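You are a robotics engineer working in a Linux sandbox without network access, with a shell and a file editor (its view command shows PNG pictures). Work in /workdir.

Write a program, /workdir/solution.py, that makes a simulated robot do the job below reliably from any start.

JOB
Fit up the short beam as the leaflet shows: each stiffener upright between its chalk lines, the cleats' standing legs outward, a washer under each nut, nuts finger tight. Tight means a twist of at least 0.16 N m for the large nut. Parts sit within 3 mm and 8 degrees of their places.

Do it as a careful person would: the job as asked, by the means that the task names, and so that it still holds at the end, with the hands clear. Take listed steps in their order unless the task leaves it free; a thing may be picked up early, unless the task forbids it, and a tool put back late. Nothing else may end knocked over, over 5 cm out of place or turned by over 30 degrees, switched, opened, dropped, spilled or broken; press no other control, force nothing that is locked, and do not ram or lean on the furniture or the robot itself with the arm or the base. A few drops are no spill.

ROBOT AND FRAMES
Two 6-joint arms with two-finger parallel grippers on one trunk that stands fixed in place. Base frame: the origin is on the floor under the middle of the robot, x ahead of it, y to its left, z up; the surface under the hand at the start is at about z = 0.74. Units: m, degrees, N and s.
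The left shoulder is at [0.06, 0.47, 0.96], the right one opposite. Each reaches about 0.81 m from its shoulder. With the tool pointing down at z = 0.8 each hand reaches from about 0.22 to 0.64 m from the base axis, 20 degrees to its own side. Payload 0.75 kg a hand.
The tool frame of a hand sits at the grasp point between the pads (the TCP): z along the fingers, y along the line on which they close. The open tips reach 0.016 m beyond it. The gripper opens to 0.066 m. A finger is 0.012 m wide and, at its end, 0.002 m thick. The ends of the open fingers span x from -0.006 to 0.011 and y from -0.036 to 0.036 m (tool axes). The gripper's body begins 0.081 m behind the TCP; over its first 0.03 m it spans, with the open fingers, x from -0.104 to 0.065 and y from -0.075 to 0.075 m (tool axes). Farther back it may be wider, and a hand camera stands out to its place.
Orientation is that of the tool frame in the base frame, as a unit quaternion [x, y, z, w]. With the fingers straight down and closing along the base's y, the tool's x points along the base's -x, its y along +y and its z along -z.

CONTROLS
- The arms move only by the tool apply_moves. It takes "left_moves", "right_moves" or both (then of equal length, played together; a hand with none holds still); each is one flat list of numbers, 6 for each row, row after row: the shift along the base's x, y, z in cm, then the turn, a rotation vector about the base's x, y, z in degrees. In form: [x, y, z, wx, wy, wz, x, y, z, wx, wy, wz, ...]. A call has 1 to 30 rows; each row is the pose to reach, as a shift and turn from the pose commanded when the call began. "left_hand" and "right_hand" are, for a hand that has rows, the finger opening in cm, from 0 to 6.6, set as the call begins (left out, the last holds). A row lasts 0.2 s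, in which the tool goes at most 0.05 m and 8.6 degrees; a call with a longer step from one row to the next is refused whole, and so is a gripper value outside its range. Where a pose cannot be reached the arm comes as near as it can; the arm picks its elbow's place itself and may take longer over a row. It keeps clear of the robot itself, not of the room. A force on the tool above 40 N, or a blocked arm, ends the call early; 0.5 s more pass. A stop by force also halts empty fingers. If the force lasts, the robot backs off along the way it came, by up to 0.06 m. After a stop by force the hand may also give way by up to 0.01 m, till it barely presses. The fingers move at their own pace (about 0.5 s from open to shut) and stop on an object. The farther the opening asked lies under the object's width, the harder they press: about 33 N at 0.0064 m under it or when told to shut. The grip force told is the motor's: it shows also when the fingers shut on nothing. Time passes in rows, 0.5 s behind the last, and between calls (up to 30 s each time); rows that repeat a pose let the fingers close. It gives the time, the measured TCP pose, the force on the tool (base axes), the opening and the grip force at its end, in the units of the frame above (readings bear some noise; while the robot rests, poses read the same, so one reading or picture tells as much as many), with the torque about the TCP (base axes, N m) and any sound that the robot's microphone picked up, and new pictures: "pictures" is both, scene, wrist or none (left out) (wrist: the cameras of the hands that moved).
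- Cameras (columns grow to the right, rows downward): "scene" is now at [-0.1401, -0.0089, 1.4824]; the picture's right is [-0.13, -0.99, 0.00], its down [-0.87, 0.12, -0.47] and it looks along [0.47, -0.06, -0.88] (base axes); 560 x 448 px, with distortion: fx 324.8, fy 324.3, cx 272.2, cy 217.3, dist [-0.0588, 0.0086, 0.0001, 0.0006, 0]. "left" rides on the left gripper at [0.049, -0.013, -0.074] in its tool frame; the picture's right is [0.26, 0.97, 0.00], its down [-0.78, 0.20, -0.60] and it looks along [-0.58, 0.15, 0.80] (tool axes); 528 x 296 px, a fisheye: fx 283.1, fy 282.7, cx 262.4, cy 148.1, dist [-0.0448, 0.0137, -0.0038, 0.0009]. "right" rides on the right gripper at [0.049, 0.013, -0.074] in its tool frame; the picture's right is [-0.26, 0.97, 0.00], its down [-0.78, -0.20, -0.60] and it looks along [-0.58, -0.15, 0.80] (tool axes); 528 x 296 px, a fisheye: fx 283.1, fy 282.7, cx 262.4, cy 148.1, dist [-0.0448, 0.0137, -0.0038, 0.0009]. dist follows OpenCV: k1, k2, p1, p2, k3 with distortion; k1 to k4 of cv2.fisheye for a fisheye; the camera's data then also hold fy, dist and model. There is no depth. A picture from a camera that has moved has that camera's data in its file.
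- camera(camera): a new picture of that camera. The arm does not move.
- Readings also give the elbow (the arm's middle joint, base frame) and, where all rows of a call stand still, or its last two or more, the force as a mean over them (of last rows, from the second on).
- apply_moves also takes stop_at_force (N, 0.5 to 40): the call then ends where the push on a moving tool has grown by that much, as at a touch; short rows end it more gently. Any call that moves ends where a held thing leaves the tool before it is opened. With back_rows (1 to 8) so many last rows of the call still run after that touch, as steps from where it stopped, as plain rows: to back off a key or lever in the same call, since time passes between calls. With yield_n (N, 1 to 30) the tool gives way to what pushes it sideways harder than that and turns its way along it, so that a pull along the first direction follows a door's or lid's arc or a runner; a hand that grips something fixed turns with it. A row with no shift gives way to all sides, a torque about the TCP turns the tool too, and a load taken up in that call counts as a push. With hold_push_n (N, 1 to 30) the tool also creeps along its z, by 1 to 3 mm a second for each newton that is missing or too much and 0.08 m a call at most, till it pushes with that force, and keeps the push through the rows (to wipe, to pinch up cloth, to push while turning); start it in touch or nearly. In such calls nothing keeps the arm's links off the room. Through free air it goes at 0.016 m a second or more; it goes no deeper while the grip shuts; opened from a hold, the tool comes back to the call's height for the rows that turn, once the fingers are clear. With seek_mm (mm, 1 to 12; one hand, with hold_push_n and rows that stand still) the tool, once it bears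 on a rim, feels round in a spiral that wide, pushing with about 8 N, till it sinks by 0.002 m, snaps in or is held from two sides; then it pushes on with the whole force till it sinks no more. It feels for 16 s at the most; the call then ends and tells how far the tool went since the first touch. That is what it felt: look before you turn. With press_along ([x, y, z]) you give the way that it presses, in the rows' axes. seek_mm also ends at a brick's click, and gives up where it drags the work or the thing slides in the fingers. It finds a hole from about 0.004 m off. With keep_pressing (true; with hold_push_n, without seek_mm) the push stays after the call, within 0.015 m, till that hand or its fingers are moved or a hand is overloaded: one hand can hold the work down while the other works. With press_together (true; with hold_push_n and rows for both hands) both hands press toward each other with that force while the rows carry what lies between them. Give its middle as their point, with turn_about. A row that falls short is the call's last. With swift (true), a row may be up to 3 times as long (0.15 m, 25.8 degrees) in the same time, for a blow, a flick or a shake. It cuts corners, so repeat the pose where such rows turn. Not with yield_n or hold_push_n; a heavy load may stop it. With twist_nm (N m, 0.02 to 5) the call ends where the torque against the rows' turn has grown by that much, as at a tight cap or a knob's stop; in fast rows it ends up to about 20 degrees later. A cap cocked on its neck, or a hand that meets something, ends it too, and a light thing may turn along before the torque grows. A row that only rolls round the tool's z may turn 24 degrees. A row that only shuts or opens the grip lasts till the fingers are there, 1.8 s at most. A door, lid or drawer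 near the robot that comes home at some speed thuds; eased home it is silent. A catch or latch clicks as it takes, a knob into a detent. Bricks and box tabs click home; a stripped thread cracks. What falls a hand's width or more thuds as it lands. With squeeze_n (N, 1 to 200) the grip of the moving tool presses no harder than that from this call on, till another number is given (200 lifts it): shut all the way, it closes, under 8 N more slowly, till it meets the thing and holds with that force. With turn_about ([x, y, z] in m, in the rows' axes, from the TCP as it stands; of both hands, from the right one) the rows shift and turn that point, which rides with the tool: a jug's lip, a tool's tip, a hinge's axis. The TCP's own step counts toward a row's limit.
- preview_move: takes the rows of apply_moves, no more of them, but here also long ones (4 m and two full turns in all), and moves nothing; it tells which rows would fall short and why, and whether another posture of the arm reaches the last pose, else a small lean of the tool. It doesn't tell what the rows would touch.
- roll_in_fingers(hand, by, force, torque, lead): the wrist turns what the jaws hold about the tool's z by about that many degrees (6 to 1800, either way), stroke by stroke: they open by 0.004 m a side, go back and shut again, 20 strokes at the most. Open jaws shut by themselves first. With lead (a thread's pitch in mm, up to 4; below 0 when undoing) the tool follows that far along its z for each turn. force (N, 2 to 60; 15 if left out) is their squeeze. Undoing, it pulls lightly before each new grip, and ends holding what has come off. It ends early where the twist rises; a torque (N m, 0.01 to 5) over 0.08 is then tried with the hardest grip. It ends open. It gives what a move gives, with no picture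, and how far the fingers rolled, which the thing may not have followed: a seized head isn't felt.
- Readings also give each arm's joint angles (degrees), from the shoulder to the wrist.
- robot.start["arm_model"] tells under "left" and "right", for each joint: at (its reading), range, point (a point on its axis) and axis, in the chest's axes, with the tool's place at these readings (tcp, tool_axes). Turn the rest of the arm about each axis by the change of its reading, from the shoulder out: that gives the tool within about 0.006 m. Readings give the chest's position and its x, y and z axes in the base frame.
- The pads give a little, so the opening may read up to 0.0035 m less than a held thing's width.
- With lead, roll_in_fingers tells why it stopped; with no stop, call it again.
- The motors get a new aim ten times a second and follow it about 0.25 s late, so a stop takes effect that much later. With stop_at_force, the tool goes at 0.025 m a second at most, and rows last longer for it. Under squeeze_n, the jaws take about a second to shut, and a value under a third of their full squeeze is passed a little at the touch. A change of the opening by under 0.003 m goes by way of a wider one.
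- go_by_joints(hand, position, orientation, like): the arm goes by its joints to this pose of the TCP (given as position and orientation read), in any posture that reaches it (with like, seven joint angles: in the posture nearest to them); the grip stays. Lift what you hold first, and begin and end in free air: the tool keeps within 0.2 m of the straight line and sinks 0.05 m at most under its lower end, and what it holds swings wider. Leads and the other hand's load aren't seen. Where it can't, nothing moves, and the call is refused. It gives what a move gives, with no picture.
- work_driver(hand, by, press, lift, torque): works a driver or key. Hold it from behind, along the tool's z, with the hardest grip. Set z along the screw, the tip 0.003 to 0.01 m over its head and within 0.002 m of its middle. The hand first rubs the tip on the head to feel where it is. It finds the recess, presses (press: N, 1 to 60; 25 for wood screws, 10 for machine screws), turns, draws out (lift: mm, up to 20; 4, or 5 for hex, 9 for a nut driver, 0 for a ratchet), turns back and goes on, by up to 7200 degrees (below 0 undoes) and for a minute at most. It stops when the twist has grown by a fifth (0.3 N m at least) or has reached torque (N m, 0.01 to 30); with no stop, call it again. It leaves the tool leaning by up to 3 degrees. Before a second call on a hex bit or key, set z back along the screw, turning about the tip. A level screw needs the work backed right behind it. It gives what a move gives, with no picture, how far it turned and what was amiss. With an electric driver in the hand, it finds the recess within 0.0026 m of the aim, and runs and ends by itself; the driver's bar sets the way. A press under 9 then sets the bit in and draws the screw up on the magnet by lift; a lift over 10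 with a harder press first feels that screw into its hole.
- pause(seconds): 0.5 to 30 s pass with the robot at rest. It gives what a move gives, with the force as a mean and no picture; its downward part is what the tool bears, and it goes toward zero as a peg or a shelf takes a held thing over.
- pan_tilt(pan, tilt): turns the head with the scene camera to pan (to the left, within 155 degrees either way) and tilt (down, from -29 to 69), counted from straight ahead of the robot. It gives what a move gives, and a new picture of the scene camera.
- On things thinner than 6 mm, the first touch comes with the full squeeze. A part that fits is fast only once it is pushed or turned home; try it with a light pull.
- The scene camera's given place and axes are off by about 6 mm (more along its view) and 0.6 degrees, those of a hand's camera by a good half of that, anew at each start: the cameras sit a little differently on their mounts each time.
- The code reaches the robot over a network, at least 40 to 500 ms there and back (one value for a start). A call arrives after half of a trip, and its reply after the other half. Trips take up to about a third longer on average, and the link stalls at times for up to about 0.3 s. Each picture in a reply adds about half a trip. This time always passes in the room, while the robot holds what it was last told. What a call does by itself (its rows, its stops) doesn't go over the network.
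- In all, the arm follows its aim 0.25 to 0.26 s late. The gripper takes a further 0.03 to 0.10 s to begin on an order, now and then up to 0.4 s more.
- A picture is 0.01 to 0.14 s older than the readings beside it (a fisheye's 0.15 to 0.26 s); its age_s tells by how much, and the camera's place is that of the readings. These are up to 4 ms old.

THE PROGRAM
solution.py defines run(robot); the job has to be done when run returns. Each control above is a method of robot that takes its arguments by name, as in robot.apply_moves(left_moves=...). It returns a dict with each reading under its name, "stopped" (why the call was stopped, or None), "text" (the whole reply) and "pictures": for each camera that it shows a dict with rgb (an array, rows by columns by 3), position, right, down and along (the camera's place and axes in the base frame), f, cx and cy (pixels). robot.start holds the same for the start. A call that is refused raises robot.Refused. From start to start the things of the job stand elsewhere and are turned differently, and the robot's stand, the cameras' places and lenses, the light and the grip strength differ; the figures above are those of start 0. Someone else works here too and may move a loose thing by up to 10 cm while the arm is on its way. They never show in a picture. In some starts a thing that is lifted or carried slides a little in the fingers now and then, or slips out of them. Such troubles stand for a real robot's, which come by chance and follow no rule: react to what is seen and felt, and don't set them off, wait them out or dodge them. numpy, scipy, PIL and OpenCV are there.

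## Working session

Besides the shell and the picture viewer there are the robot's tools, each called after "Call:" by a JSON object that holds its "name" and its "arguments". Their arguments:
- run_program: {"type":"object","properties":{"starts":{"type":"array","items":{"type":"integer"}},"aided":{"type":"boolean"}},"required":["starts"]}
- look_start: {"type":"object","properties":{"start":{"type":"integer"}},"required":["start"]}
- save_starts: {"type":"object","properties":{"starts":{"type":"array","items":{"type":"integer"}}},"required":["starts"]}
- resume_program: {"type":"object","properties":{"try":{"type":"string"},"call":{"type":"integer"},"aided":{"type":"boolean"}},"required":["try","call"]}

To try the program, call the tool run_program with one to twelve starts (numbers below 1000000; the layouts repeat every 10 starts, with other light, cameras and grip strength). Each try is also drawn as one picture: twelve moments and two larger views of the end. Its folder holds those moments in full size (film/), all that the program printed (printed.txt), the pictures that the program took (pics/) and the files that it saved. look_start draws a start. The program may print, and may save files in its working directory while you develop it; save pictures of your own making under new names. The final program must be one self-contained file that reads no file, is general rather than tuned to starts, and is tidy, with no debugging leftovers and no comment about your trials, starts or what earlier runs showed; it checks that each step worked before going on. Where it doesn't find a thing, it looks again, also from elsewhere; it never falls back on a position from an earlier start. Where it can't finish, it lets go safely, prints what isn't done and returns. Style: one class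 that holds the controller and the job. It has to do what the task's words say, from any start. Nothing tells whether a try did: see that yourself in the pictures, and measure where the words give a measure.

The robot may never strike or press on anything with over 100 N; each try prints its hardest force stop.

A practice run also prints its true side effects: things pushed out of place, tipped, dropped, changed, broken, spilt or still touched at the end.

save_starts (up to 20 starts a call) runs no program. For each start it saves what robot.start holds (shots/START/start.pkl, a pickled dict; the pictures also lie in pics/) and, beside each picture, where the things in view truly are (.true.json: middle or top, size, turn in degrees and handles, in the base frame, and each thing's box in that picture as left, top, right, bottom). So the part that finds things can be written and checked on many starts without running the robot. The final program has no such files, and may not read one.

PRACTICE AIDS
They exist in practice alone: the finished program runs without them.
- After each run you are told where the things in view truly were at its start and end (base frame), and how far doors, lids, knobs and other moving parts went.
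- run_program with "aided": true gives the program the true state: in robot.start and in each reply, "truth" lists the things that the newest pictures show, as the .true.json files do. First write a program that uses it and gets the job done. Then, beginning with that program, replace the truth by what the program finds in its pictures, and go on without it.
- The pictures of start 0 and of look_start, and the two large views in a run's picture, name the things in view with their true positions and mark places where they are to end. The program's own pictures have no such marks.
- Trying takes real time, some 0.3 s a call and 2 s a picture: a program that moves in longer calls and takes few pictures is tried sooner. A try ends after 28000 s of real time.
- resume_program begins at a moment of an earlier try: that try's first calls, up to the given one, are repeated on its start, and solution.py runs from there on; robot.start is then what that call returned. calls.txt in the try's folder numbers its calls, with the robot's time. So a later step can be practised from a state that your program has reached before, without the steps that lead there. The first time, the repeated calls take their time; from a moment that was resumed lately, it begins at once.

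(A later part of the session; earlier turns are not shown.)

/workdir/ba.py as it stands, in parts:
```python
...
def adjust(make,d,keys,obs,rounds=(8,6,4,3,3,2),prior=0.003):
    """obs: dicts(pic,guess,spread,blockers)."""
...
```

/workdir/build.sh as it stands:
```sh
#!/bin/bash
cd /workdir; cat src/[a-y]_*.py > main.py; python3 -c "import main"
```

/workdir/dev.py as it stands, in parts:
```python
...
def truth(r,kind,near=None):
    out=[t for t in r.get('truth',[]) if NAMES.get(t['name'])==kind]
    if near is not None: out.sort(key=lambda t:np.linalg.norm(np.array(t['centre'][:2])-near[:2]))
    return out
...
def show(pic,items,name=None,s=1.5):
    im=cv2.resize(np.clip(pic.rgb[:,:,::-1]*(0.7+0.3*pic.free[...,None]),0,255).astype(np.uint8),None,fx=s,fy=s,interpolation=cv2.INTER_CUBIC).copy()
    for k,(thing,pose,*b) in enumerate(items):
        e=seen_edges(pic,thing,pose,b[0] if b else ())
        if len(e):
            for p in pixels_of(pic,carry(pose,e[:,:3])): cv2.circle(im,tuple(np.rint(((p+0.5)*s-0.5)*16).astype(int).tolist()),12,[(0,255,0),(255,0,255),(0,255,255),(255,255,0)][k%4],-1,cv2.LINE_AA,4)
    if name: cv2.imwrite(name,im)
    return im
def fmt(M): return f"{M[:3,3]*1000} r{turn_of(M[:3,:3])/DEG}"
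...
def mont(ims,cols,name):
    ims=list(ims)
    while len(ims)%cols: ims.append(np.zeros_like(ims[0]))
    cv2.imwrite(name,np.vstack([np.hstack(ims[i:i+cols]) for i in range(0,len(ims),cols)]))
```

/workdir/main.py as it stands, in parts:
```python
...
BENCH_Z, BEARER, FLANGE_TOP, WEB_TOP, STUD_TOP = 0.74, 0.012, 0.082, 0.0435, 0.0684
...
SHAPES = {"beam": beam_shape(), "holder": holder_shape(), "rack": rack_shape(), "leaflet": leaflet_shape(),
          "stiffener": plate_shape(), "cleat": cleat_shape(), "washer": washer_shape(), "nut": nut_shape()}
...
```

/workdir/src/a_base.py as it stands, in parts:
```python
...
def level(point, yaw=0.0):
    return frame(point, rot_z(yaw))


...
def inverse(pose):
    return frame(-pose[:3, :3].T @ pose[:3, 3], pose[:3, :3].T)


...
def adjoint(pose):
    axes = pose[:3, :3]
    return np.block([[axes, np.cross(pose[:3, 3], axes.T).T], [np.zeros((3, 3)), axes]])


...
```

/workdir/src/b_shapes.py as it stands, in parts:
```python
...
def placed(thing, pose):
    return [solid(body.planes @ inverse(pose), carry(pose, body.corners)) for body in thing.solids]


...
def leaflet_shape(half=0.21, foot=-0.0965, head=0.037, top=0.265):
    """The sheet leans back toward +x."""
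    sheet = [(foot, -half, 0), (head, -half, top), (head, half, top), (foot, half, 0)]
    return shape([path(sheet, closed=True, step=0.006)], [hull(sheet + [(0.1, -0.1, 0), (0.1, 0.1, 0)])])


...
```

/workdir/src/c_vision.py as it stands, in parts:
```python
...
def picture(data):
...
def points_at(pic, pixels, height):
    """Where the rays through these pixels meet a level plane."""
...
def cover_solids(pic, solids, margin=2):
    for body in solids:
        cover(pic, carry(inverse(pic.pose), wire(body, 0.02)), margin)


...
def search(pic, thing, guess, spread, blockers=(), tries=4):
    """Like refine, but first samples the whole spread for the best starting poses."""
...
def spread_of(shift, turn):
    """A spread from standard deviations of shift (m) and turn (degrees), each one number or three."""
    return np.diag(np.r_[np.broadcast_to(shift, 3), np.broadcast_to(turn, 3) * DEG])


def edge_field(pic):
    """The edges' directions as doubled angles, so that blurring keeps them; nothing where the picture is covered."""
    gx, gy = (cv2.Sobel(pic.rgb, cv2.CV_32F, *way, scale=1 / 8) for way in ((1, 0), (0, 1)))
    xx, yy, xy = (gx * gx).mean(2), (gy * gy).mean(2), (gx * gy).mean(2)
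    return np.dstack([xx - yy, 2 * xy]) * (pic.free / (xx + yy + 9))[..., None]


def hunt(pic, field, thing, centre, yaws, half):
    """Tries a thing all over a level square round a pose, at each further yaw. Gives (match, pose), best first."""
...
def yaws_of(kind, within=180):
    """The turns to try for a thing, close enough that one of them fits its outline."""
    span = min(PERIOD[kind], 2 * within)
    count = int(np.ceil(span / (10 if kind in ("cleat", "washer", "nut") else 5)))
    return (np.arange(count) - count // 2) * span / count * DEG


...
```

```bash
cd /workdir && cat src/c_vision.py && cat src/d_control.py
```

```text
# ---------------------------------------------------------------- pictures and edge fitting

def picture(data):
    u, _, v = np.linalg.svd(np.array([data["right"], data["down"], data["along"]], float).T)
    rgb = np.asarray(data["rgb"], np.float32)
    return SimpleNamespace(told=frame(data["position"], u @ v), pose=frame(data["position"], u @ v),
                           focal=np.array([data["f"], data.get("fy", data["f"])]),
                           centre=np.array([data["cx"], data["cy"]]), lens=np.array(data["dist"], float),
                           fisheye=data["model"] == "fisheye", rgb=cv2.GaussianBlur(rgb, (0, 0), 0.6),
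                           free=np.ones(rgb.shape[:2], np.uint8))


def project(pic, points):
    """Pixels of points that are given in the camera's frame."""
    x, y, z = np.moveaxis(np.atleast_2d(points), -1, 0)
    k = pic.lens
    if pic.fisheye:
        radius = np.hypot(x, y) + 1e-12
        angle = np.arctan2(radius, z)
        square = np.minimum(angle ** 2, 2.5)
        scale = angle * (1 + square * (k[0] + square * (k[1] + square * (k[2] + square * k[3])))) / radius
        return np.stack([x * scale, y * scale], -1) * pic.focal + pic.centre
    x, y = x / np.maximum(z, 1e-3), y / np.maximum(z, 1e-3)
    square = np.minimum(x * x + y * y, 3)
    scale = 1 + square * (k[0] + square * (k[1] + square * k[4]))
    return np.stack([x * scale + 2 * k[2] * x * y + k[3] * (square + 2 * x * x),
                     y * scale + 2 * k[3] * x * y + k[2] * (square + 2 * y * y)], -1) * pic.focal + pic.centre


def pixels_of(pic, points):
    return project(pic, carry(inverse(pic.pose), points))


def points_at(pic, pixels, height):
    """Where the rays through these pixels meet a level plane."""
    matrix = np.array([[pic.focal[0], 0, pic.centre[0]], [0, pic.focal[1], pic.centre[1]], [0, 0, 1]])
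    undistort = cv2.fisheye.undistortPoints if pic.fisheye else cv2.undistortPoints
    flat = undistort(np.atleast_2d(pixels).astype(float)[:, None], matrix, pic.lens)[:, 0]
    rays = np.c_[flat, np.ones(len(flat))] @ pic.pose[:3, :3].T
    return pic.pose[:3, 3] + rays * ((height - pic.pose[2, 3]) / np.minimum(rays[:, 2], -1e-3))[:, None]


def sample(image, pixels):
    pixels = pixels.astype(np.float32)
    return cv2.remap(image, pixels[..., 0], pixels[..., 1], cv2.INTER_LINEAR, borderMode=cv2.BORDER_REPLICATE)


def in_view(pic, pixels, border=2):
    size = np.array(pic.free.shape[::-1])
    inside = ((pixels > border) & (pixels < size - 1 - border)).all(-1)
    index = np.where(inside[..., None], pixels + 0.5, 0).astype(int)
    return inside & (pic.free[index[..., 1], index[..., 0]] > 0)


def cover(pic, points, margin=2):
    """Marks the outline of a convex body, given in the camera's frame, as not to be looked at."""
    points = points[points[:, 2] > 0.002]
    if len(points) > 2:
        outline = cv2.convexHull(np.rint(project(pic, points)).astype(np.int32))
        cv2.fillConvexPoly(pic.free, outline, 0)
        cv2.polylines(pic.free, [outline], True, 0, 2 * margin + 1)


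def cover_solids(pic, solids, margin=2):
    for body in solids:
        cover(pic, carry(inverse(pic.pose), wire(body, 0.02)), margin)


def hidden(solids, eye, points, shrink):
    result = np.zeros(len(points), bool)
    for planes in (body.planes for body in solids):
        slope = (points - eye) @ planes[:, :3].T
        cross = -(planes[:, :3] @ eye + planes[:, 3] + shrink) / np.where(np.abs(slope) < 1e-12, 1e-12, slope)
        result |= np.where(slope < 0, cross, 0).max(1) < np.minimum(np.where(slope >= 0, cross, 1).min(1), 1)
    return result


def facing_edges(thing, eye):
    """The edge samples that the thing itself does not hide from an eye in its frame."""
    tables = [thing.edges]
    for foot, top, radius in thing.posts:
        axis = (top - foot) / np.linalg.norm(top - foot)
        out = eye - foot - axis * ((eye - foot) @ axis)
        share = radius / np.linalg.norm(out)
        if share < 0.7:
            for side in (-1, 1):
                offset = share * (out * share + side * np.cross(axis, out) * np.sqrt(1 - share ** 2))
                tables.append(line(foot + offset, top + offset))
    edges = np.vstack(tables)
    return edges[~hidden(thing.solids, eye, edges[:, :3], 0.0003)]


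def seen_edges(pic, thing, pose, blockers):
    edges = facing_edges(thing, (inverse(pose) @ pic.pose)[:3, 3])
    points = carry(pose, edges[:, :3])
    ahead = (points - pic.pose[:3, 3]) @ pic.pose[:3, 2] > 0.01
    return edges[ahead & in_view(pic, pixels_of(pic, points)) & ~hidden(blockers, pic.pose[:3, 3], points, 0.0002)]


def linearise(pic, pose, edges):
    """Pixels, normals and weights of edge samples, and how a twist of the thing moves them across."""
    view = inverse(pic.pose) @ pose
    points = carry(view, edges[:, :3])
    pixels = project(pic, points)
    slope = np.stack([(project(pic, points + 1e-5 * view[:3, i]) - pixels) / 1e-5 for i in range(3)], 2)
    along = np.einsum("nij,nj->ni", slope, edges[:, 3:6])
    length = np.linalg.norm(along, axis=1) + 1e-9
    normals = np.c_[-along[:, 1], along[:, 0]] / length[:, None]
    across = np.einsum("ni,nij->nj", normals, slope)
    return pixels, normals, edges[:, 7] * np.minimum(length / 5, 1), np.c_[across, np.cross(edges[:, :3], across)]


def edge_peaks(pic, pixels, normals, bright, reach):
    """For each pixel step across each sample: the exact offset of an edge there, and how sure it is."""
    track = pixels[:, None] + np.arange(-reach - 3, reach + 4.0)[None, :, None] * normals[:, None]
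    aside = 1.2 * np.c_[normals[:, 1], -normals[:, 0]][:, None]
    colour = sum(sample(pic.rgb, track + k * aside) for k in (-1, 0, 1)) / 3
    step = np.sqrt((((colour[:, 3:-1] - colour[:, 1:-3]) / 2) ** 2).mean(2))
    light = colour[..., 1:].mean(2)
    ridge = np.maximum(2 * light[:, 2:-2] - light[:, :-4] - light[:, 4:], 0) / 4
    strength = np.where(bright[:, None] > 0, ridge, step)
    before, here, after = strength[:, :-2], strength[:, 1:-1], strength[:, 2:]
    known = in_view(pic, track[:, 3:-3], 0)
    peak = (here > before) & (here >= after) & (here > 1.5) & known
    offset = np.arange(-reach, reach + 1) + peak * 0.5 * (before - after) / np.minimum(before - 2 * here + after, -1e-6)
    return offset, peak * np.minimum(here / 10, 1) ** 0.7, known


def refine(pic, thing, guess, spread, blockers=(), start=None, reaches=(6, 3, 3)):
    """Fits a thing's pose to the picture. The columns of spread are its likely twists from the guess."""
    state = np.zeros(spread.shape[1]) if start is None else start
    for reach in reaches:
        pose = guess @ twist(spread @ state)
        edges = seen_edges(pic, thing, pose, blockers)
        if len(edges) < 6:
            return None
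        pixels, normals, weight, slope = linearise(pic, pose, edges)
        offset, sure, _ = edge_peaks(pic, pixels, normals, edges[:, 6], reach)
        effect, step, each = slope @ spread, np.zeros_like(state), np.arange(len(edges))
        for scale in np.geomspace(max(reach / 2, 1), max(reach / 6, 0.6), 5):
            match = sure / (1 + ((offset - (effect @ step)[:, None]) / scale) ** 2) ** 2
            best = each, match.argmax(1)
            trust = weight * match[best] / max(scale, 0.7) ** 2
            step = np.linalg.solve((effect.T * trust) @ effect + np.eye(len(state)),
                                   effect.T @ (trust * offset[best]) - state)
        state = state + step
    miss = offset[best] - effect @ step
    score = weight @ (sure[best] * np.exp(-0.5 * (miss / 0.8) ** 2))
    return SimpleNamespace(pose=guess @ twist(spread @ state), state=state, info=(slope.T * trust) @ slope,
                           size=weight.sum(), value=score - 0.5 * state @ state, quality=score / weight.sum(),
                           share=weight @ ((np.abs(miss) < 1.2) & (sure[best] > 0)) / weight.sum())


def search(pic, thing, guess, spread, blockers=(), tries=4):
    """Like refine, but first samples the whole spread for the best starting poses."""
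    edges = seen_edges(pic, thing, guess, blockers)
    if len(edges) < 6:
        return None
    pixels, normals, weight, slope = linearise(pic, guess, edges)
    effect = slope @ spread
    _, gains, ways = np.linalg.svd(effect * np.sqrt(weight / weight.sum())[:, None], full_matrices=False)
    reach = int(np.clip(3 * np.linalg.norm(effect, axis=1).max(), 4, 70))
    _, sure, known = edge_peaks(pic, pixels, normals, edges[:, 6], reach)
    reward = np.where(known, 3.2 * cv2.GaussianBlur(sure.astype(np.float32), (9, 1), 1.3), 0.15)

    def ranked(states):
        index = np.clip(np.rint(states @ effect.T + reach), 0, 2 * reach).astype(int)
        return states[np.argsort(0.5 * (states ** 2).sum(1) - reward[np.arange(len(edges)), index] @ weight)]

    random = np.random.default_rng(0)
    states = np.r_[np.zeros((1, len(gains))), random.normal(size=(3000, len(gains))) * 1.2 * (gains > 1)] @ ways
    for jitter in (2, 1, 0.5):
        kept = ranked(states)[:60]
        noise = random.normal(size=(25 * len(kept), len(gains))) * np.minimum(jitter / (gains + 1e-9), 0.5)
        states = np.r_[kept, np.repeat(kept, 25, 0) + noise @ ways]
    states, fits = ranked(states), []
    while len(states) and len(fits) < tries:
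        fits.append(refine(pic, thing, guess, spread, blockers, states[0], (5, 3, 3)))
        states = states[((states - states[0]) @ effect.T) ** 2 @ weight > 6 * weight.sum()]
    return max(filter(None, fits), key=lambda fit: fit.value, default=None)


def spread_of(shift, turn):
    """A spread from standard deviations of shift (m) and turn (degrees), each one number or three."""
    return np.diag(np.r_[np.broadcast_to(shift, 3), np.broadcast_to(turn, 3) * DEG])


def edge_field(pic):
    """The edges' directions as doubled angles, so that blurring keeps them; nothing where the picture is covered."""
    gx, gy = (cv2.Sobel(pic.rgb, cv2.CV_32F, *way, scale=1 / 8) for way in ((1, 0), (0, 1)))
    xx, yy, xy = (gx * gx).mean(2), (gy * gy).mean(2), (gx * gy).mean(2)
    return np.dstack([xx - yy, 2 * xy]) * (pic.free / (xx + yy + 9))[..., None]


def hunt(pic, field, thing, centre, yaws, half):
    """Tries a thing all over a level square round a pose, at each further yaw. Gives (match, pose), best first."""
    distance = np.linalg.norm(centre[:3, 3] - pic.pose[:3, 3])
    step = max(np.ptp(thing.edges[:, :2]) / 25, 1.3 * distance / pic.focal[0], half / 14)
    blur = 0.55 * step * pic.focal[0] / distance
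    field = cv2.GaussianBlur(field, (0, 0), blur) * np.hypot(blur, 1)
    shifts = np.array(list(product(np.arange(-(half // step), half // step + 1) * step, repeat=2)), np.float32)
    results = []
    for yaw in yaws:
        pose = frame(centre[:3, 3], rot_z(yaw) @ centre[:3, :3])
        edges = facing_edges(thing, (inverse(pose) @ pic.pose)[:3, 3])
        edges = edges[::len(edges) // 90 + 1]
        pixels, normals, weight, _ = linearise(pic, pose, edges)
        points = carry(pose, edges[:, :3])
        slope = np.array([(pixels_of(pic, points + 0.001 * way) - pixels).ravel() / 0.001 for way in np.eye(3)[:2]])
        track = (shifts @ slope.astype(np.float32)).reshape(len(shifts), -1, 2) + pixels.astype(np.float32)
        seen = cv2.remap(field, track, None, cv2.INTER_LINEAR).reshape(len(shifts), -1)
        doubled = np.c_[normals[:, 0] ** 2 - normals[:, 1] ** 2, 2 * normals.prod(1)] * weight[:, None]
        match = seen @ doubled.ravel() / weight.sum()
        results.append((match.max(), shifted(pose, np.r_[shifts[match.argmax()], 0])))
    return sorted(results, key=lambda result: -result[0])


def yaws_of(kind, within=180):
    """The turns to try for a thing, close enough that one of them fits its outline."""
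    span = min(PERIOD[kind], 2 * within)
    count = int(np.ceil(span / (10 if kind in ("cleat", "washer", "nut") else 5)))
    return (np.arange(count) - count // 2) * span / count * DEG


def polish(pic, thing, pose, blockers=(), height=0.0006):
    """Refines a resting thing's pose from what hunt found."""
    return search(pic, thing, pose, spread_of((0.002, 0.002, height), (0.2, 0.2, 3)), blockers, tries=2)


def scan(pic, kind, base, tiles, half):
    """Fits of a thing all over the square tiles round these points, best first."""
    thing, field = SHAPES[kind], edge_field(pic)
    energy = cv2.integral(np.maximum(np.linalg.norm(field, axis=2) - 0.3, 0))
    size, found = np.ptp(thing.edges[:, :2]), []
    for tile, pixel in zip(tiles, pixels_of(pic, tiles)):
        scale = pic.focal[0] / np.linalg.norm(tile - pic.pose[:3, 3])
        reach = (half + size / 2) * scale
        (x0, y0), (x1, y1) = np.clip([pixel - reach, pixel + reach], 0, pic.free.shape[::-1]).astype(int)
        if energy[y1, x1] - energy[y0, x1] - energy[y1, x0] + energy[y0, x0] > 0.7 * size * scale:
            found += hunt(pic, field, thing, shifted(base, tile), yaws_of(kind), half)[:3]
    found.sort(key=lambda result: -result[0])
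    fits = [polish(pic, thing, pose) for match, pose in found[:18] if match > 0.12]
    return sorted(filter(None, fits), key=lambda fit: -fit.value)


def darkness(pic, pose):
    """A nut's brightness against that of its surroundings."""
    own, around = (np.median(sample(pic.rgb, pixels_of(pic, carry(pose, ring((0, 0, z), radius)[:, :3]))[None]).max(2))
                   for z, radius in ((NUT_TALL, 0.01), (0, 0.03)))
    return own / around


# ---------------------------------------------------------------- the controller and the job

class BeamFitter:
    """Finds the parts, moves the arms by what the hand cameras see, and fits up the beam."""

    def __init__(self, robot):
        self.robot, self.reply = robot, robot.start
        self.arms = {hand: SimpleNamespace(
            aim=read_pose(robot.start, hand), aim_known=False, opening=0.066, held=None, load=0.0,
            trim=np.zeros((2, 6)), offsets=np.zeros(6), mount=np.eye(4), slack=np.zeros(6)) for hand in SIDE}
        self.beam, self.beam_guess, self.sightings = None, None, []
        self.errors, self.doubt = np.zeros(30), np.diag(self.error_priors() ** 2)

    # ------------------------------------------------------------ calibration

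    @staticmethod
    def error_priors():
        """Likely sizes of the errors: the beam's pose, then each arm's joints and camera mount."""
        arm = np.r_[np.array([1.2, 1.0, 1.0, 2.5, 2.0, 3.0]) * DEG, [0.0025] * 3, [0.25 * DEG] * 3]
        return np.r_[0.008, 0.008, 0.003, 0.05 * DEG, 0.05 * DEG, 1 * DEG, arm, arm]

    @staticmethod
    def slots(hand):
        first = 6 if hand == "left" else 18
        return slice(first, first + 6), slice(first + 6, first + 12)

    def camera_pose(self, hand, q, told, slack=0.0):
        arm = self.arms[hand]
        return forward(hand, q + arm.offsets + slack) @ inverse(forward(hand, q)) @ told @ arm.mount

    def predict(self, hand, q, told):
        """How the camera should see the beam (the fingers, if q is None), and the errors' effect on that."""
        joints, mount = self.slots(hand)
        arm, effect = self.arms[hand], np.zeros((6, 30))
        if q is None:
            view = inverse(MOUNT[hand] @ arm.mount)
        else:
            view = inverse(self.camera_pose(hand, q, told)) @ self.beam
            effect[:, :6] = np.eye(6)
            back = np.kron(np.eye(2), self.beam[:3, :3].T)
            effect[:, joints] = -back @ jacobian(hand, q + arm.offsets, self.beam[:3, 3])
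        effect[:, mount] = -adjoint(inverse(view))
        return view, effect

    def calibrate(self):
        """Least squares over all sightings for the beam's pose, the joints' offsets and the camera mounts."""
        prior = np.diag(self.error_priors() ** -2.0)
        for _ in range(3):
            normal, pull = prior.copy(), -prior @ self.errors
            for hand, q, told, seen, info in self.sightings:
                view, effect = self.predict(hand, q, told)
                miss = untwist(inverse(view) @ seen)
                weighted = effect.T @ info / np.sqrt(1 + miss @ info @ miss / 20)
                normal, pull = normal + weighted @ effect, pull + weighted @ miss
            self.doubt = np.linalg.inv(normal)
            self.errors = self.errors + self.doubt @ pull
            self.beam = self.beam_guess @ twist(self.errors[:6])
            for hand, arm in self.arms.items():
                joints, mount = self.slots(hand)
                arm.offsets, arm.mount = self.errors[joints], twist(self.errors[mount])

    def record(self, hand, q, told, seen, info, play):
        """Keeps a sighting, trusted no further than the play (a spread) that the model leaves out."""
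        info = 0.4 * info
        info = info - info @ play @ np.linalg.solve(np.eye(play.shape[1]) + play.T @ info @ play, play.T @ info)
        self.sightings.append((hand, q, told, seen, info))
        self.calibrate()

    def sight_fingers(self, hand, pic):
        view, effect = self.predict(hand, None, None)
        play = spread_of((0.0002, 0.0005, 0.0003), 0.1)
        spread = np.linalg.cholesky(effect @ self.doubt @ effect.T + play @ play.T)
        bare = SimpleNamespace(**{**vars(pic), "pose": np.eye(4), "free": np.ones_like(pic.free)})
        fit = search(bare, finger_shape(round(self.arms[hand].opening, 4))[0], view, spread)
        if fit and fit.share > 0.75:
            self.record(hand, None, None, fit.pose, fit.info, play)
        return fit

    def sight_beam(self, hand, pic, thing, blockers=()):
        """Finds the camera's true pose from the beam; an empty hand learns from it for good."""
        arm, q = self.arms[hand], self.joints(hand)
        view, effect = self.predict(hand, q, pic.told)
        by_joints = effect[:, self.slots(hand)[0]]
        bend = np.array([0.04, 0.04, 0.05, 0.1, 0.1, 0.1]) * DEG * (1 + 10 * arm.load)
        play = by_joints * bend
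        spread = np.linalg.cholesky(effect @ self.doubt @ effect.T + play @ play.T)
        fit = search(pic, thing, pic.pose @ view, spread, blockers, tries=6)
        if not fit or fit.size < 25 or fit.share < 0.6:
            return None
        seen = inverse(pic.pose) @ fit.pose
        if not arm.load:
            self.record(hand, q, pic.told, seen, fit.info, play)
            view = self.predict(hand, q, pic.told)[0]
        weighted = play.T @ fit.info * 0.4
        arm.slack = bend * np.linalg.solve(np.eye(6) + weighted @ play, weighted @ untwist(inverse(view) @ seen))
        pic.pose = self.camera_pose(hand, q, pic.told, arm.slack)
        return fit

    def hand_picture(self, hand):
        """The hand's newest picture with its true pose, the fingers masked out."""
        if hand not in self.reply.get("pictures", {}):
            self.reply = {**self.reply, **self.robot.camera(camera=hand)}
        arm, pic = self.arms[hand], picture(self.reply["pictures"][hand])
        pic.pose = self.camera_pose(hand, self.joints(hand), pic.told, arm.slack)
        pic.tool = pic.pose @ inverse(MOUNT[hand] @ arm.mount)
        for body in finger_shape(round(self.reply[hand + "_grip_width"], 3))[1]:
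            cover(pic, carry(inverse(MOUNT[hand] @ arm.mount), body))
        return pic

    # ------------------------------------------------------------ motion

    def joints(self, hand):
        return read_joints(self.reply, hand)

    def tool(self, hand):
        """Where the tool truly is."""
        arm = self.arms[hand]
        return forward(hand, self.joints(hand) + arm.offsets + arm.slack)

    def motor_angles(self, hand, tool):
        arm = self.arms[hand]
        return solve_joints(hand, tool) - arm.offsets - arm.slack

    def send(self, hand, aims, opening=None, look=False, **options):
        """Plays the aims row by row. Returns whether they ran to their end."""
        arm, rows, last = self.arms[hand], [], self.arms[hand].aim
        for aim in aims:
            rows += between(last, aim, 0.048, 8.3 * DEG)
            last = aim
        while rows:
            count = next((i for i, row in enumerate(rows[:30]) if np.linalg.norm(gap(arm.aim, row)[3:]) > 2.9), 30)
            part, rows = rows[:count], rows[count:]
            call = {hand + "_moves": [float(value) for row in part
                                      for value in gap(arm.aim, row) * np.repeat([100, 1 / DEG], 3)], **options}
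            if opening is not None:
                call[hand + "_hand"], arm.opening, opening = round(100 * opening, 2), opening, None
            if look and not rows:
                call["pictures"] = "wrist"
            self.reply = self.robot.apply_moves(**call)
            arm.aim = part[-1]
            if self.reply["stopped"]:
                q = self.joints(hand)
                arm.aim, arm.aim_known = forward(hand, q - rest_band(hand, q, arm.load).mean(0)), False
                return False
        return True

    def follow(self, hand, poses, opening=None, wait=0, look=False, free=True, **options):
        """Leads the tool through these true poses, each joint's aim set ahead by its sag and friction."""
        arm, start = self.arms[hand], self.joints(hand)
        track = np.array([start] + [self.motor_angles(hand, pose) for pose in poses])
        low, high = rest_band(hand, start, arm.load) + arm.trim
        place = np.clip((start - solve_joints(hand, arm.aim) - low) / (high - low), 0.15, 0.85)
        aims, turned, since = [arm.aim] * wait, start.copy(), start.copy()
        for previous, q in zip(track, track[1:]):
            going = np.abs(q - turned) > 0.025 * DEG
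            new_place = np.where(going, q < turned, place)
            since = np.where(new_place != place, turned, since)
            if np.abs(new_place - place)[1:3].max() > 0.4:
                low, high = rest_band(hand, previous, arm.load) + arm.trim
                aims.append(forward(hand, previous - low - new_place * (high - low)))
            place, turned = new_place, np.where(going, q, turned)
            low, high = rest_band(hand, q, arm.load) + arm.trim
            aims.append(forward(hand, q - low - place * (high - low)))
        if not self.send(hand, aims + aims[-1:] * (1 + look), opening, look, **options):
            return False
        if free:
            reached = self.joints(hand)
            for joint in np.flatnonzero(np.isin(place, (0, 1))):
                way, miss = int(place[joint]), reached[joint] - track[-1, joint]
                arm.trim[way, joint] = np.clip(arm.trim[way, joint] + 0.7 * miss, -1.5 * DEG, 1.5 * DEG)
            arm.trim += np.outer([-0.5, 0.5], np.maximum(arm.trim[0] - arm.trim[1] - 0.6 * (high - low), 0))
        return True

    def move(self, hand, goal, stride=0.03, **options):
        return self.follow(hand, between(self.tool(hand), goal, stride), **options)

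    def settle(self, hand, goal, within=0.0007, tries=5):
        """Creeps onto a pose in free air. Returns the distance left."""
        for attempt in range(tries + 1):
            miss = gap(self.tool(hand), goal)
            left = np.linalg.norm(miss[:3] * (1, 1, 0.5))
            if attempt == tries or left < within and np.linalg.norm(miss[3:]) < 0.7 * DEG:
                return left
            self.follow(hand, [goal])

    def jump(self, hand, goal):
        """Goes to a pose by the joints, after which the arm's aim is known exactly."""
        arm, q = self.arms[hand], self.motor_angles(hand, goal)
        aim = forward(hand, q - rest_band(hand, q, arm.load).mean(0))
        self.reply = self.robot.go_by_joints(hand=hand, position=aim[:3, 3].tolist(),
                                             orientation=Rotation.from_matrix(aim[:3, :3]).as_quat().tolist())
        arm.aim, arm.aim_known = aim, not self.reply["stopped"]
```

```bash
cd /workdir && cat dev.py && cat t1.py && cat rec.py && cat ba.py && nproc && free -g
```

```text
import time
from main import *
from rec import Rec
np.set_printoptions(precision=1,suppress=True,linewidth=200)
NAMES={'stiffener plate':'stiffener','end cleat':'cleat','thick washer':'washer','large nut':'nut'}
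def truth(r,kind,near=None):
    out=[t for t in r.get('truth',[]) if NAMES.get(t['name'])==kind]
    if near is not None: out.sort(key=lambda t:np.linalg.norm(np.array(t['centre'][:2])-near[:2]))
    return out
def tpose(t): return level([*t['centre'][:2],t['foot_top_z'][0]],t['yaw']*DEG)
def show(pic,items,name=None,s=1.5):
    im=cv2.resize(np.clip(pic.rgb[:,:,::-1]*(0.7+0.3*pic.free[...,None]),0,255).astype(np.uint8),None,fx=s,fy=s,interpolation=cv2.INTER_CUBIC).copy()
    for k,(thing,pose,*b) in enumerate(items):
        e=seen_edges(pic,thing,pose,b[0] if b else ())
        if len(e):
            for p in pixels_of(pic,carry(pose,e[:,:3])): cv2.circle(im,tuple(np.rint(((p+0.5)*s-0.5)*16).astype(int).tolist()),12,[(0,255,0),(255,0,255),(0,255,255),(255,255,0)][k%4],-1,cv2.LINE_AA,4)
    if name: cv2.imwrite(name,im)
    return im
def fmt(M): return f"{M[:3,3]*1000} r{turn_of(M[:3,:3])/DEG}"
class Dev(BeamFitter):
    def __init__(s,robot): super().__init__(Rec(robot))
    def say(s,h,tag,goal=None,kind=None):
        r=s.reply; t=s.tool(h); e=''
        if goal is not None: g=gap(goal,t); e=f'err {g[:3]*1000} {g[3:]/DEG}'
        if kind:
            x=truth(r,kind,t[:3,3])
            if x: e+=f" true {x[0]['centre']} y{x[0]['yaw']} t{x[0]['tilt']}"
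        snd=[l for l in r['text'].split('\n') if 'sound' in l or 'heard' in l]
        print(s.robot.n,tag,t[:3,3]*1000,e,'F',r[h+'_force'],'Mz',r[h+'_moment'][2],'w',r[h+'_grip_width'],r[h+'_finger_force'],r['stopped'] or '',*snd,flush=True)
    def boot(s,hands=SIDE):
        th=truth(s.robot.start,'stiffener'); bx=th[0]['centre'][0]+0.145; by=(th[0]['centre'][1]+th[1]['centre'][1])/2
        s.beam=s.beam_guess=level([bx,by,0.752])
        for h in SIDE: s.jump(h,pointing([0.25,0.43*SIDE[h],1.0]))
        for h in hands:
            g=SIDE[h]
            for k,(dx,dy,z,hd,tl,op) in enumerate([(-.12,.17,.98,-25,10,.066),(-.07,.2,.93,-80,0,.045),(-.10,.12,.90,20,15,.066),(-.12,.1,.93,-30,-15,.03),(-.03,.15,.88,-45,20,.066)]):
                goal=pointing([bx+dx,by+g*dy,z],g*hd*DEG,tl*DEG)
                while stretch(h,goal)>0.58: goal=shifted(goal,(SHOULDER[h]-goal[:3,3])*[.02,.02,0])
                s.move(h,goal,opening=op,look=True); pic=s.hand_picture(h); a=s.sight_fingers(h,pic); pic=s.hand_picture(h); b=s.sight_beam(h,pic,SHAPES['beam'])
                print(h,k,'%.2f'%a.share,b and '%.2f %d'%(b.share,b.size),'beam',s.beam[:3,3]*1000,'off',s.arms[h].offsets/DEG,'mount',s.arms[h].mount[:3,3]*1000,'slack',s.arms[h].slack/DEG*10)
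            s.move(h,pointing([0.28,0.35*g,1.0]))
    def snap(s,h,tag):
        import pickle
        pic=s.hand_picture(h); raw={k:v for k,v in s.reply['pictures'][h].items()}
        with open('snaps.pkl','ab') as f: pickle.dump(dict(tag=tag,hand=h,raw=raw,pose=pic.pose,tool=pic.tool,free=pic.free,truth=s.reply.get('truth'),beam=s.beam,n=s.robot.n,q=s.joints(h),offsets=s.arms[h].offsets.copy(),mount=s.arms[h].mount.copy(),width=s.reply[h+'_grip_width']),f)
        return pic
def snaps(f):
    import pickle
    out=[]; fh=open(f,'rb')
    while True:
        try: d=pickle.load(fh)
        except EOFError: return out
        p=picture(d['raw']); p.pose=d['pose']; p.tool=d['tool']; p.free=d['free']; d['pic']=p; out.append(SimpleNamespace(**d))
def mont(ims,cols,name):
    ims=list(ims)
    while len(ims)%cols: ims.append(np.zeros_like(ims[0]))
    cv2.imwrite(name,np.vstack([np.hstack(ims[i:i+cols]) for i in range(0,len(ims),cols)]))
from dev import *
import pickle
def load(k):
    r=pickle.load(open(f'runs/007_start{k}/scene.pkl','rb')); return picture(r['pictures']['scene']),r
ims=[]
for k in range(20,30):
    t0=time.time(); pic,r=load(k); th=truth(r,'stiffener'); B=level([th[0]['centre'][0]+.145,(th[0]['centre'][1]+th[1]['centre'][1])/2,.752])
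    red,green,blue=np.moveaxis(pic.rgb,2,0)
    mask=cv2.morphologyEx(((red>1.4*green)&(green>0.85*blue)&(red>50)).astype(np.uint8),cv2.MORPH_CLOSE,np.ones((3,3)))
    mask=cv2.morphologyEx(mask,cv2.MORPH_OPEN,np.ones((7,7)))
    n,lab,st,cen=cv2.connectedComponentsWithStats(mask)
    P=points_at(pic,cen[1:],.80); o=np.argsort(-st[1:,4])[:3]; print(k,B[:2,3]*1000,[(st[1+i,4].item(),np.rint(P[i,:2]*1000).tolist()) for i in o])
    p=P[o[0]]; h=hunt(pic,edge_field(pic),SHAPES['beam'],level([*p[:2],.752]),yaws_of('beam'),.04)
    f=max((search(pic,SHAPES['beam'],q,spread_of((.008,.008,.001),(.1,.1,2))) for _,q in h[:2]),key=lambda f:f.value); print('   ',[round(float(a),2) for a,_ in h[:3]],fmt(f.pose),'%.2f %.2f %d'%(f.share,f.quality,f.size),'%.1fs'%(time.time()-t0))
import pickle,cv2,time,numpy as np
class Rec:
    def __init__(s,robot):
        s._r=robot; s.start=robot.start; s.Refused=robot.Refused; s._f=open('log.pkl','wb'); s.n=0; s._put('start',{},robot.start)
    def _put(s,name,kw,r):
        r=dict(r); r['pictures']={k:{**{a:b for a,b in p.items() if a!='rgb'}} for k,p in r.get('pictures',{}).items()},
        r['pictures']=r['pictures'][0]
        for k,p in s._last.items() if name!='start' else s.start['pictures'].items():
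            r['pictures'][k]['png']=cv2.imencode('.png',p['rgb'][:,:,::-1])[1].tobytes()
        pickle.dump((name,kw,r),s._f); s._f.flush()
    def note(s,**kw): pickle.dump(('note',kw,None),s._f); s._f.flush()
    def __getattr__(s,name):
        def f(**kw):
            r=getattr(s._r,name)(**kw); s.n+=1; s._last=r.get('pictures',{}); s._put(name,kw,r); return r
        return f
def loadlog(f,rgb=True):
    out=[]; fh=open(f,'rb')
    while True:
        try: n,kw,r=pickle.load(fh)
        except (EOFError,pickle.UnpicklingError): return out
        if r and rgb:
            for p in r['pictures'].values(): p['rgb']=cv2.imdecode(np.frombuffer(p.pop('png'),np.uint8),1)[:,:,::-1].copy()
        out.append((n,kw,r))
from dev import *
def adjust(make,d,keys,obs,rounds=(8,6,4,3,3,2),prior=0.003):
    """obs: dicts(pic,guess,spread,blockers)."""
    d0=d; d=dict(d)
    for reach in rounds:
        H=np.eye(len(keys))/prior**2; g=np.array([d0[k]-d[k] for k in keys])/prior**2; sh=[]
        s=make(**d); alt=[make(**{**d,k:d[k]+1e-7}) for k in keys]
        big=SimpleNamespace(edges=np.hstack([s.edges]+[(a.edges[:,:3]-s.edges[:,:3])/1e-7 for a in alt]),solids=s.solids,posts=[])
        for o in obs:
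            f=refine(o['pic'],s,o['guess'],o['spread'],o.get('blockers',()),o.get('u'),(reach,3))
            if f is None: continue
            o['u']=f.state; o['f']=f; e=seen_edges(o['pic'],big,f.pose,o.get('blockers',()))
            px,n,w,J=linearise(o['pic'],f.pose,e); off,sure,_=edge_peaks(o['pic'],px,n,e[:,6],reach)
            m=sure/(1+(off/max(reach/3,.7))**2)**2; b=np.arange(len(e)),m.argmax(1); r=off[b]; w=w*m[b]
            Jd=np.array([(J[:,:3]*e[:,8+3*i:11+3*i]).sum(1) for i in range(len(keys))]).T
            A=J@o['spread']; Q=np.linalg.inv((A.T*w)@A+np.eye(A.shape[1])); C=(Jd.T*w)@A
            H+=(Jd.T*w)@Jd-C@Q@C.T; g+=Jd.T@(w*r)-C@Q@(A.T@(w*r)-f.state); sh.append(f.share)
        dd=np.linalg.solve(H,g)
        for k,x in zip(keys,dd): d[k]+=x
    print('share',np.round(sh,2).tolist(),{k:f'{d[k]*1000:.2f}({s*1000:.2f})' for k,s in zip(keys,np.sqrt(np.diag(np.linalg.inv(H))))})
    return d
2
               total        used        free      shared  buff/cache   available
Mem:               3           0           3           0           0           3
Swap:              0           0           0
```

View /workdir/start0/pics/000_scene.png

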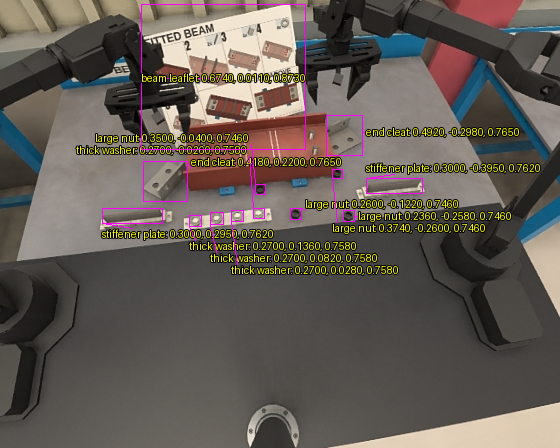

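```bash
cd /workdir && cat > t2.py <<'E'
from dev import *
import pickle
def load(k):
    r=pickle.load(open(f'runs/007_start{k}/scene.pkl','rb')); return picture(r['pictures']['scene']),r
ims=[np.asarray(load(k)[1]['pictures']['scene']['rgb'])[:,:,::-1] for k in range(20,29)]
mont(ims,3,'v/a.png')
for t in load(20)[1]['truth']: print(t)
E
python3 t2.py
```

```text
{'name': 'stiffener plate', 'centre': [0.3, 0.295, 0.762], 'size': [0.144, 0.008, 0.038], 'yaw': -90.0, 'tilt': 0, 'foot_top_z': [0.743, 0.781]}
{'name': 'end cleat', 'centre': [0.418, 0.22, 0.765], 'size': [0.075, 0.11, 0.05], 'yaw': -128.0, 'tilt': 0, 'foot_top_z': [0.74, 0.79]}
{'name': 'stiffener plate', 'centre': [0.3, -0.395, 0.762], 'size': [0.144, 0.008, 0.038], 'yaw': -90.0, 'tilt': 0, 'foot_top_z': [0.743, 0.781]}
{'name': 'end cleat', 'centre': [0.492, -0.298, 0.765], 'size': [0.075, 0.11, 0.05], 'yaw': 25.0, 'tilt': 0, 'foot_top_z': [0.74, 0.79]}
{'name': 'thick washer', 'centre': [0.27, 0.136, 0.758], 'size': [0.03, 0.03, 0.004], 'yaw': -90.0, 'tilt': 0, 'foot_top_z': [0.756, 0.76]}
{'name': 'thick washer', 'centre': [0.27, 0.082, 0.758], 'size': [0.03, 0.03, 0.004], 'yaw': -90.0, 'tilt': 0, 'foot_top_z': [0.756, 0.76]}
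{'name': 'thick washer', 'centre': [0.27, 0.028, 0.758], 'size': [0.03, 0.03, 0.004], 'yaw': -90.0, 'tilt': 0, 'foot_top_z': [0.756, 0.76]}
{'name': 'thick washer', 'centre': [0.27, -0.026, 0.758], 'size': [0.03, 0.03, 0.004], 'yaw': -90.0, 'tilt': 0, 'foot_top_z': [0.756, 0.76]}
{'name': 'large nut', 'centre': [0.35, -0.04, 0.746], 'size': [0.024, 0.028, 0.013], 'yaw': -119.0, 'tilt': 0, 'foot_top_z': [0.74, 0.753]}
{'name': 'large nut', 'centre': [0.26, -0.122, 0.746], 'size': [0.024, 0.028, 0.013], 'yaw': -15.0, 'tilt': 0, 'foot_top_z': [0.74, 0.753]}
{'name': 'large nut', 'centre': [0.374, -0.26, 0.746], 'size': [0.024, 0.028, 0.013], 'yaw': 1.0, 'tilt': 2, 'foot_top_z': [0.739, 0.754]}
{'name': 'large nut', 'centre': [0.236, -0.258, 0.746], 'size': [0.024, 0.028, 0.013], 'yaw': 17.0, 'tilt': 0, 'foot_top_z': [0.74, 0.753]}
```

View /workdir/v/a.png

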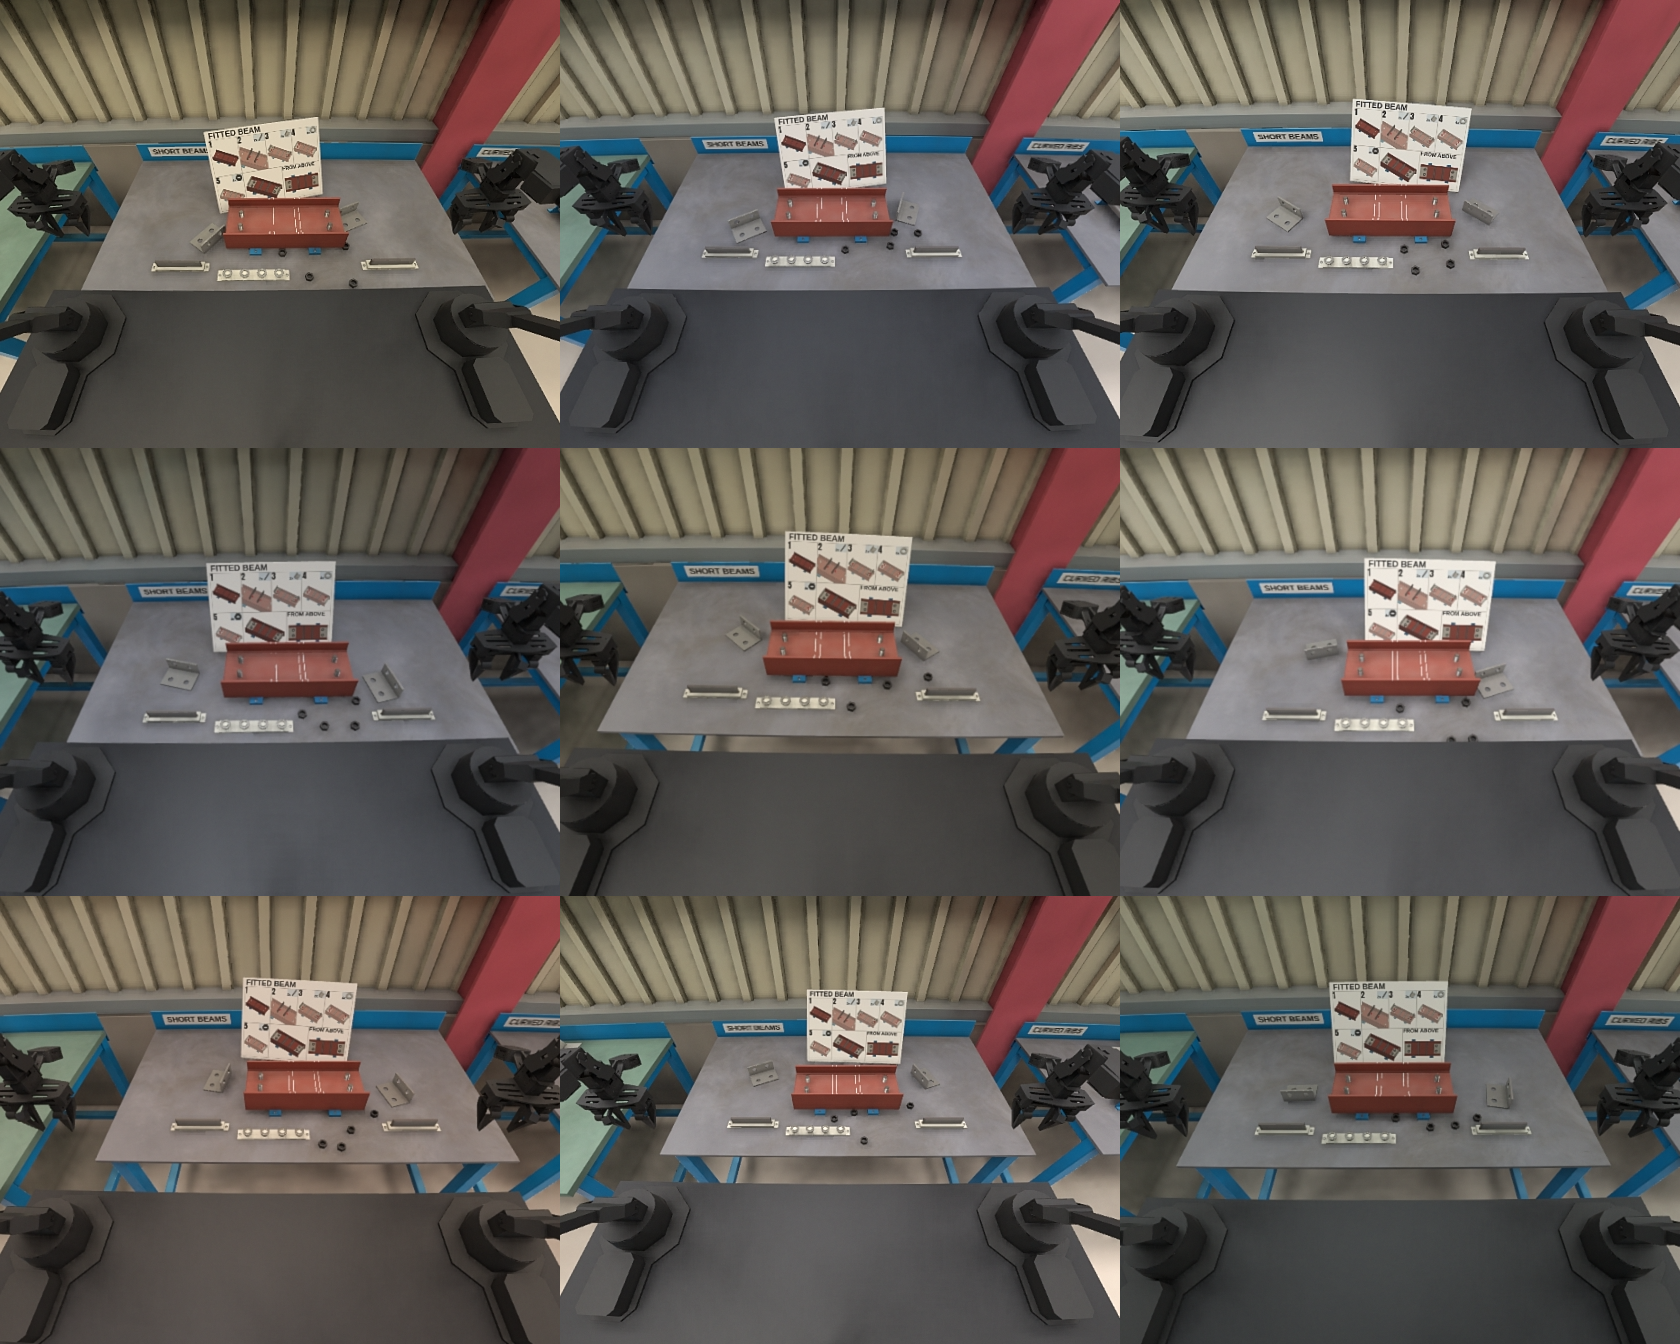

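```bash
cd /workdir && cat >> src/c_vision.py <<'E'


def find_beam(pic):
    """The beam's fit in a scene picture: it is the largest red patch within the arms' reach."""
    red, green, blue = np.moveaxis(pic.rgb, 2, 0)
    mask = ((red > 1.4 * green) & (green > 0.85 * blue) & (red > 50)).astype(np.uint8)
    mask = cv2.morphologyEx(cv2.morphologyEx(mask, cv2.MORPH_CLOSE, np.ones((3, 3))), cv2.MORPH_OPEN, np.ones((7, 7)))
    _, _, stats, centres = cv2.connectedComponentsWithStats(mask)
    patches = [(area, point) for area, point in zip(stats[1:, 4], points_at(pic, centres, BENCH_Z + 0.06)[1:])
               if 0.25 < point[0] < 0.85 and abs(point[1]) < 0.5]
    if not patches:
        return None
    x, y, _ = max(patches, key=lambda patch: patch[0])[1]
    found = hunt(pic, edge_field(pic), SHAPES["beam"], level((x, y, BENCH_Z + BEARER)), yaws_of("beam"), 0.04)
    fits = [search(pic, SHAPES["beam"], pose, spread_of((0.008, 0.008, 0.001), (0.1, 0.1, 2))) for _, pose in found[:2]]
    return max((fit for fit in fits if fit and fit.share > 0.6), key=lambda fit: fit.value, default=None)
E
./build.sh; cat > t1.py <<'E'
from dev import *
import pickle
def load(k):
    r=pickle.load(open(f'runs/007_start{k}/scene.pkl','rb')); pic=picture(r['pictures']['scene']); th=truth(r,'stiffener')
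    return pic,r,level([th[0]['centre'][0]+.145,(th[0]['centre'][1]+th[1]['centre'][1])/2,.752])
def locate(pic,B):
    lever=adjoint(inverse(B)@pic.pose)@spread_of(0.007,0.7)
    f=search(pic,SHAPES['beam'],B,lever); pic.pose=B@inverse(f.pose)@pic.pose; return f
if __name__=='__main__':
  for k in range(20,30):
    t0=time.time(); pic,r,B=load(k)
    f=find_beam(pic); print(k,B[:2,3]*1000,fmt(f.pose),'%.2f %.2f %d'%(f.share,f.quality,f.size),'%.1fs'%(time.time()-t0),end=' ')
    f=locate(pic,B); print(fmt(inverse(pic.told)@pic.pose),'%.2f %.2f'%(f.share,f.quality))
E
python3 t1.py
```

```text
20 [445. -50.] [443.  -41.9 752.8] r[-0.  -0.   0.6] 0.79 0.65 180 0.6s [ 2.4 -0.8  9.9] r[0.  0.4 0.5] 0.80 0.68
21 [495.   0.] [494.3   2.1 752.3] r[0.  0.  0.2] 0.83 0.69 175 0.5s [0.1 1.  3.6] r[0.1 0.1 0.1] 0.84 0.70
22 [495.   0.] [497.9   8.6 752.2] r[ 0.   0.  -0.5] 0.78 0.67 187 0.5s [2.3 5.2 0.1] r[ 0.2  0.4 -0.4] 0.77 0.68
23 [445. -50.] [451.  -47.9 752.5] r[-0.   0.   0.7] 0.79 0.63 198 0.5s [0.8 2.4 2.7] r[-0.2  0.1  0.6] 0.81 0.65
24 [545.   0.] [537.6   2.5 751.9] r[ 0.   0.  -0.7] 0.81 0.65 199 0.5s [0.3 1.7 4. ] r[ 0.5  0.2 -0.6] 0.75 0.65
25 [445. -50.] [454.4 -51.5 752.7] r[-0. -0. -0.] 0.81 0.68 200 0.5s [-0.1  2.5 -1.1] r[-0.3 -0.1 -0. ] 0.83 0.70
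26 [ 595. -100.] [ 593.2 -110.   752.4] r[-0.   0.  -0.3] 0.76 0.63 178 0.5s [-0.3  2.3  8.1] r[ 0.2 -0.5 -0.1] 0.74 0.64
27 [595. -50.] [597.9 -54.1 752.6] r[-0.   0.  -0.2] 0.91 0.71 159 0.5s [-0.3  3.4  3.4] r[ 0.1 -0.2 -0.2] 0.85 0.72
28 [595.   0.] [580.5  -0.6 751.5] r[-0.  -0.   0.1] 0.75 0.58 186 0.5s [ 0.4 -1.  -0.8] r[ 0.6 -0.1  0.1] 0.71 0.62
29 [495.  50.] [501.5  54.3 752.8] r[ 0. -0.  0.] 0.69 0.60 201 0.6s [1.2 3.6 8.2] r[-0.1  0.1  0. ] 0.77 0.67
```

```bash
cd /workdir && grep -h -A12 leaflet shots/0/pics/*scene*.true.json | tr -d ' \n' | cut -c1-400; echo; cat > t2.py <<'E'
from t1 import *
from ba import adjust
L={20:(0.674,0.011,-76),23:(0.665,-0.001,-89),25:(0.663,-0.114,-92),29:(0.74,0.06,-77)}
obs=[]
for k,(x,y,a) in L.items():
    pic,r,B=load(k); locate(pic,B); cover_solids(pic,placed(SHAPES['beam'],B))
    obs.append(dict(pic=pic,guess=level([x,y,.74],(a+90)*DEG),spread=spread_of((.002,.002,.0005),(.05,.05,.5))))
d=adjust(leaflet_shape,dict(half=0.21, foot=-0.0965, head=0.037, top=0.265),['half','foot','head','top'],obs,rounds=(14,10,8,6,4,3),prior=0.02)
mont([show(o['pic'],[(leaflet_shape(**d),o['f'].pose)],s=2)[150:600,300:850] for o in obs],2,'v/a.png')
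E
python3 t2.py
```

```text
{"time_s":0.0,"things":[{"name":"stiffenerplate","centre":[0.3,0.295,0.762],"size":[0.144,0.008,0.038],"yaw":-90.0,"tilt":0,"foot_top_z":[0.743,0.781],"box":[102,208,162,223]},{"name":"endcleat","centre":[0.418,0.22,0.765],"size":[0.075,0.11,0.05],"yaw":-128.0,"tilt":0,"foot_top_z":[0.74,0.79],"box":[143,161,187,201]},{"name":"stiffenerplate","centre":[0.3,-0.395,0.762],"size":[0.144,0.008,0.038],

share [1.0, 1.0, 1.0, 1.0] {'half': '212.60(0.70)', 'foot': '-89.27(2.31)', 'head': '59.97(4.24)', 'top': '265.81(2.34)'}
```

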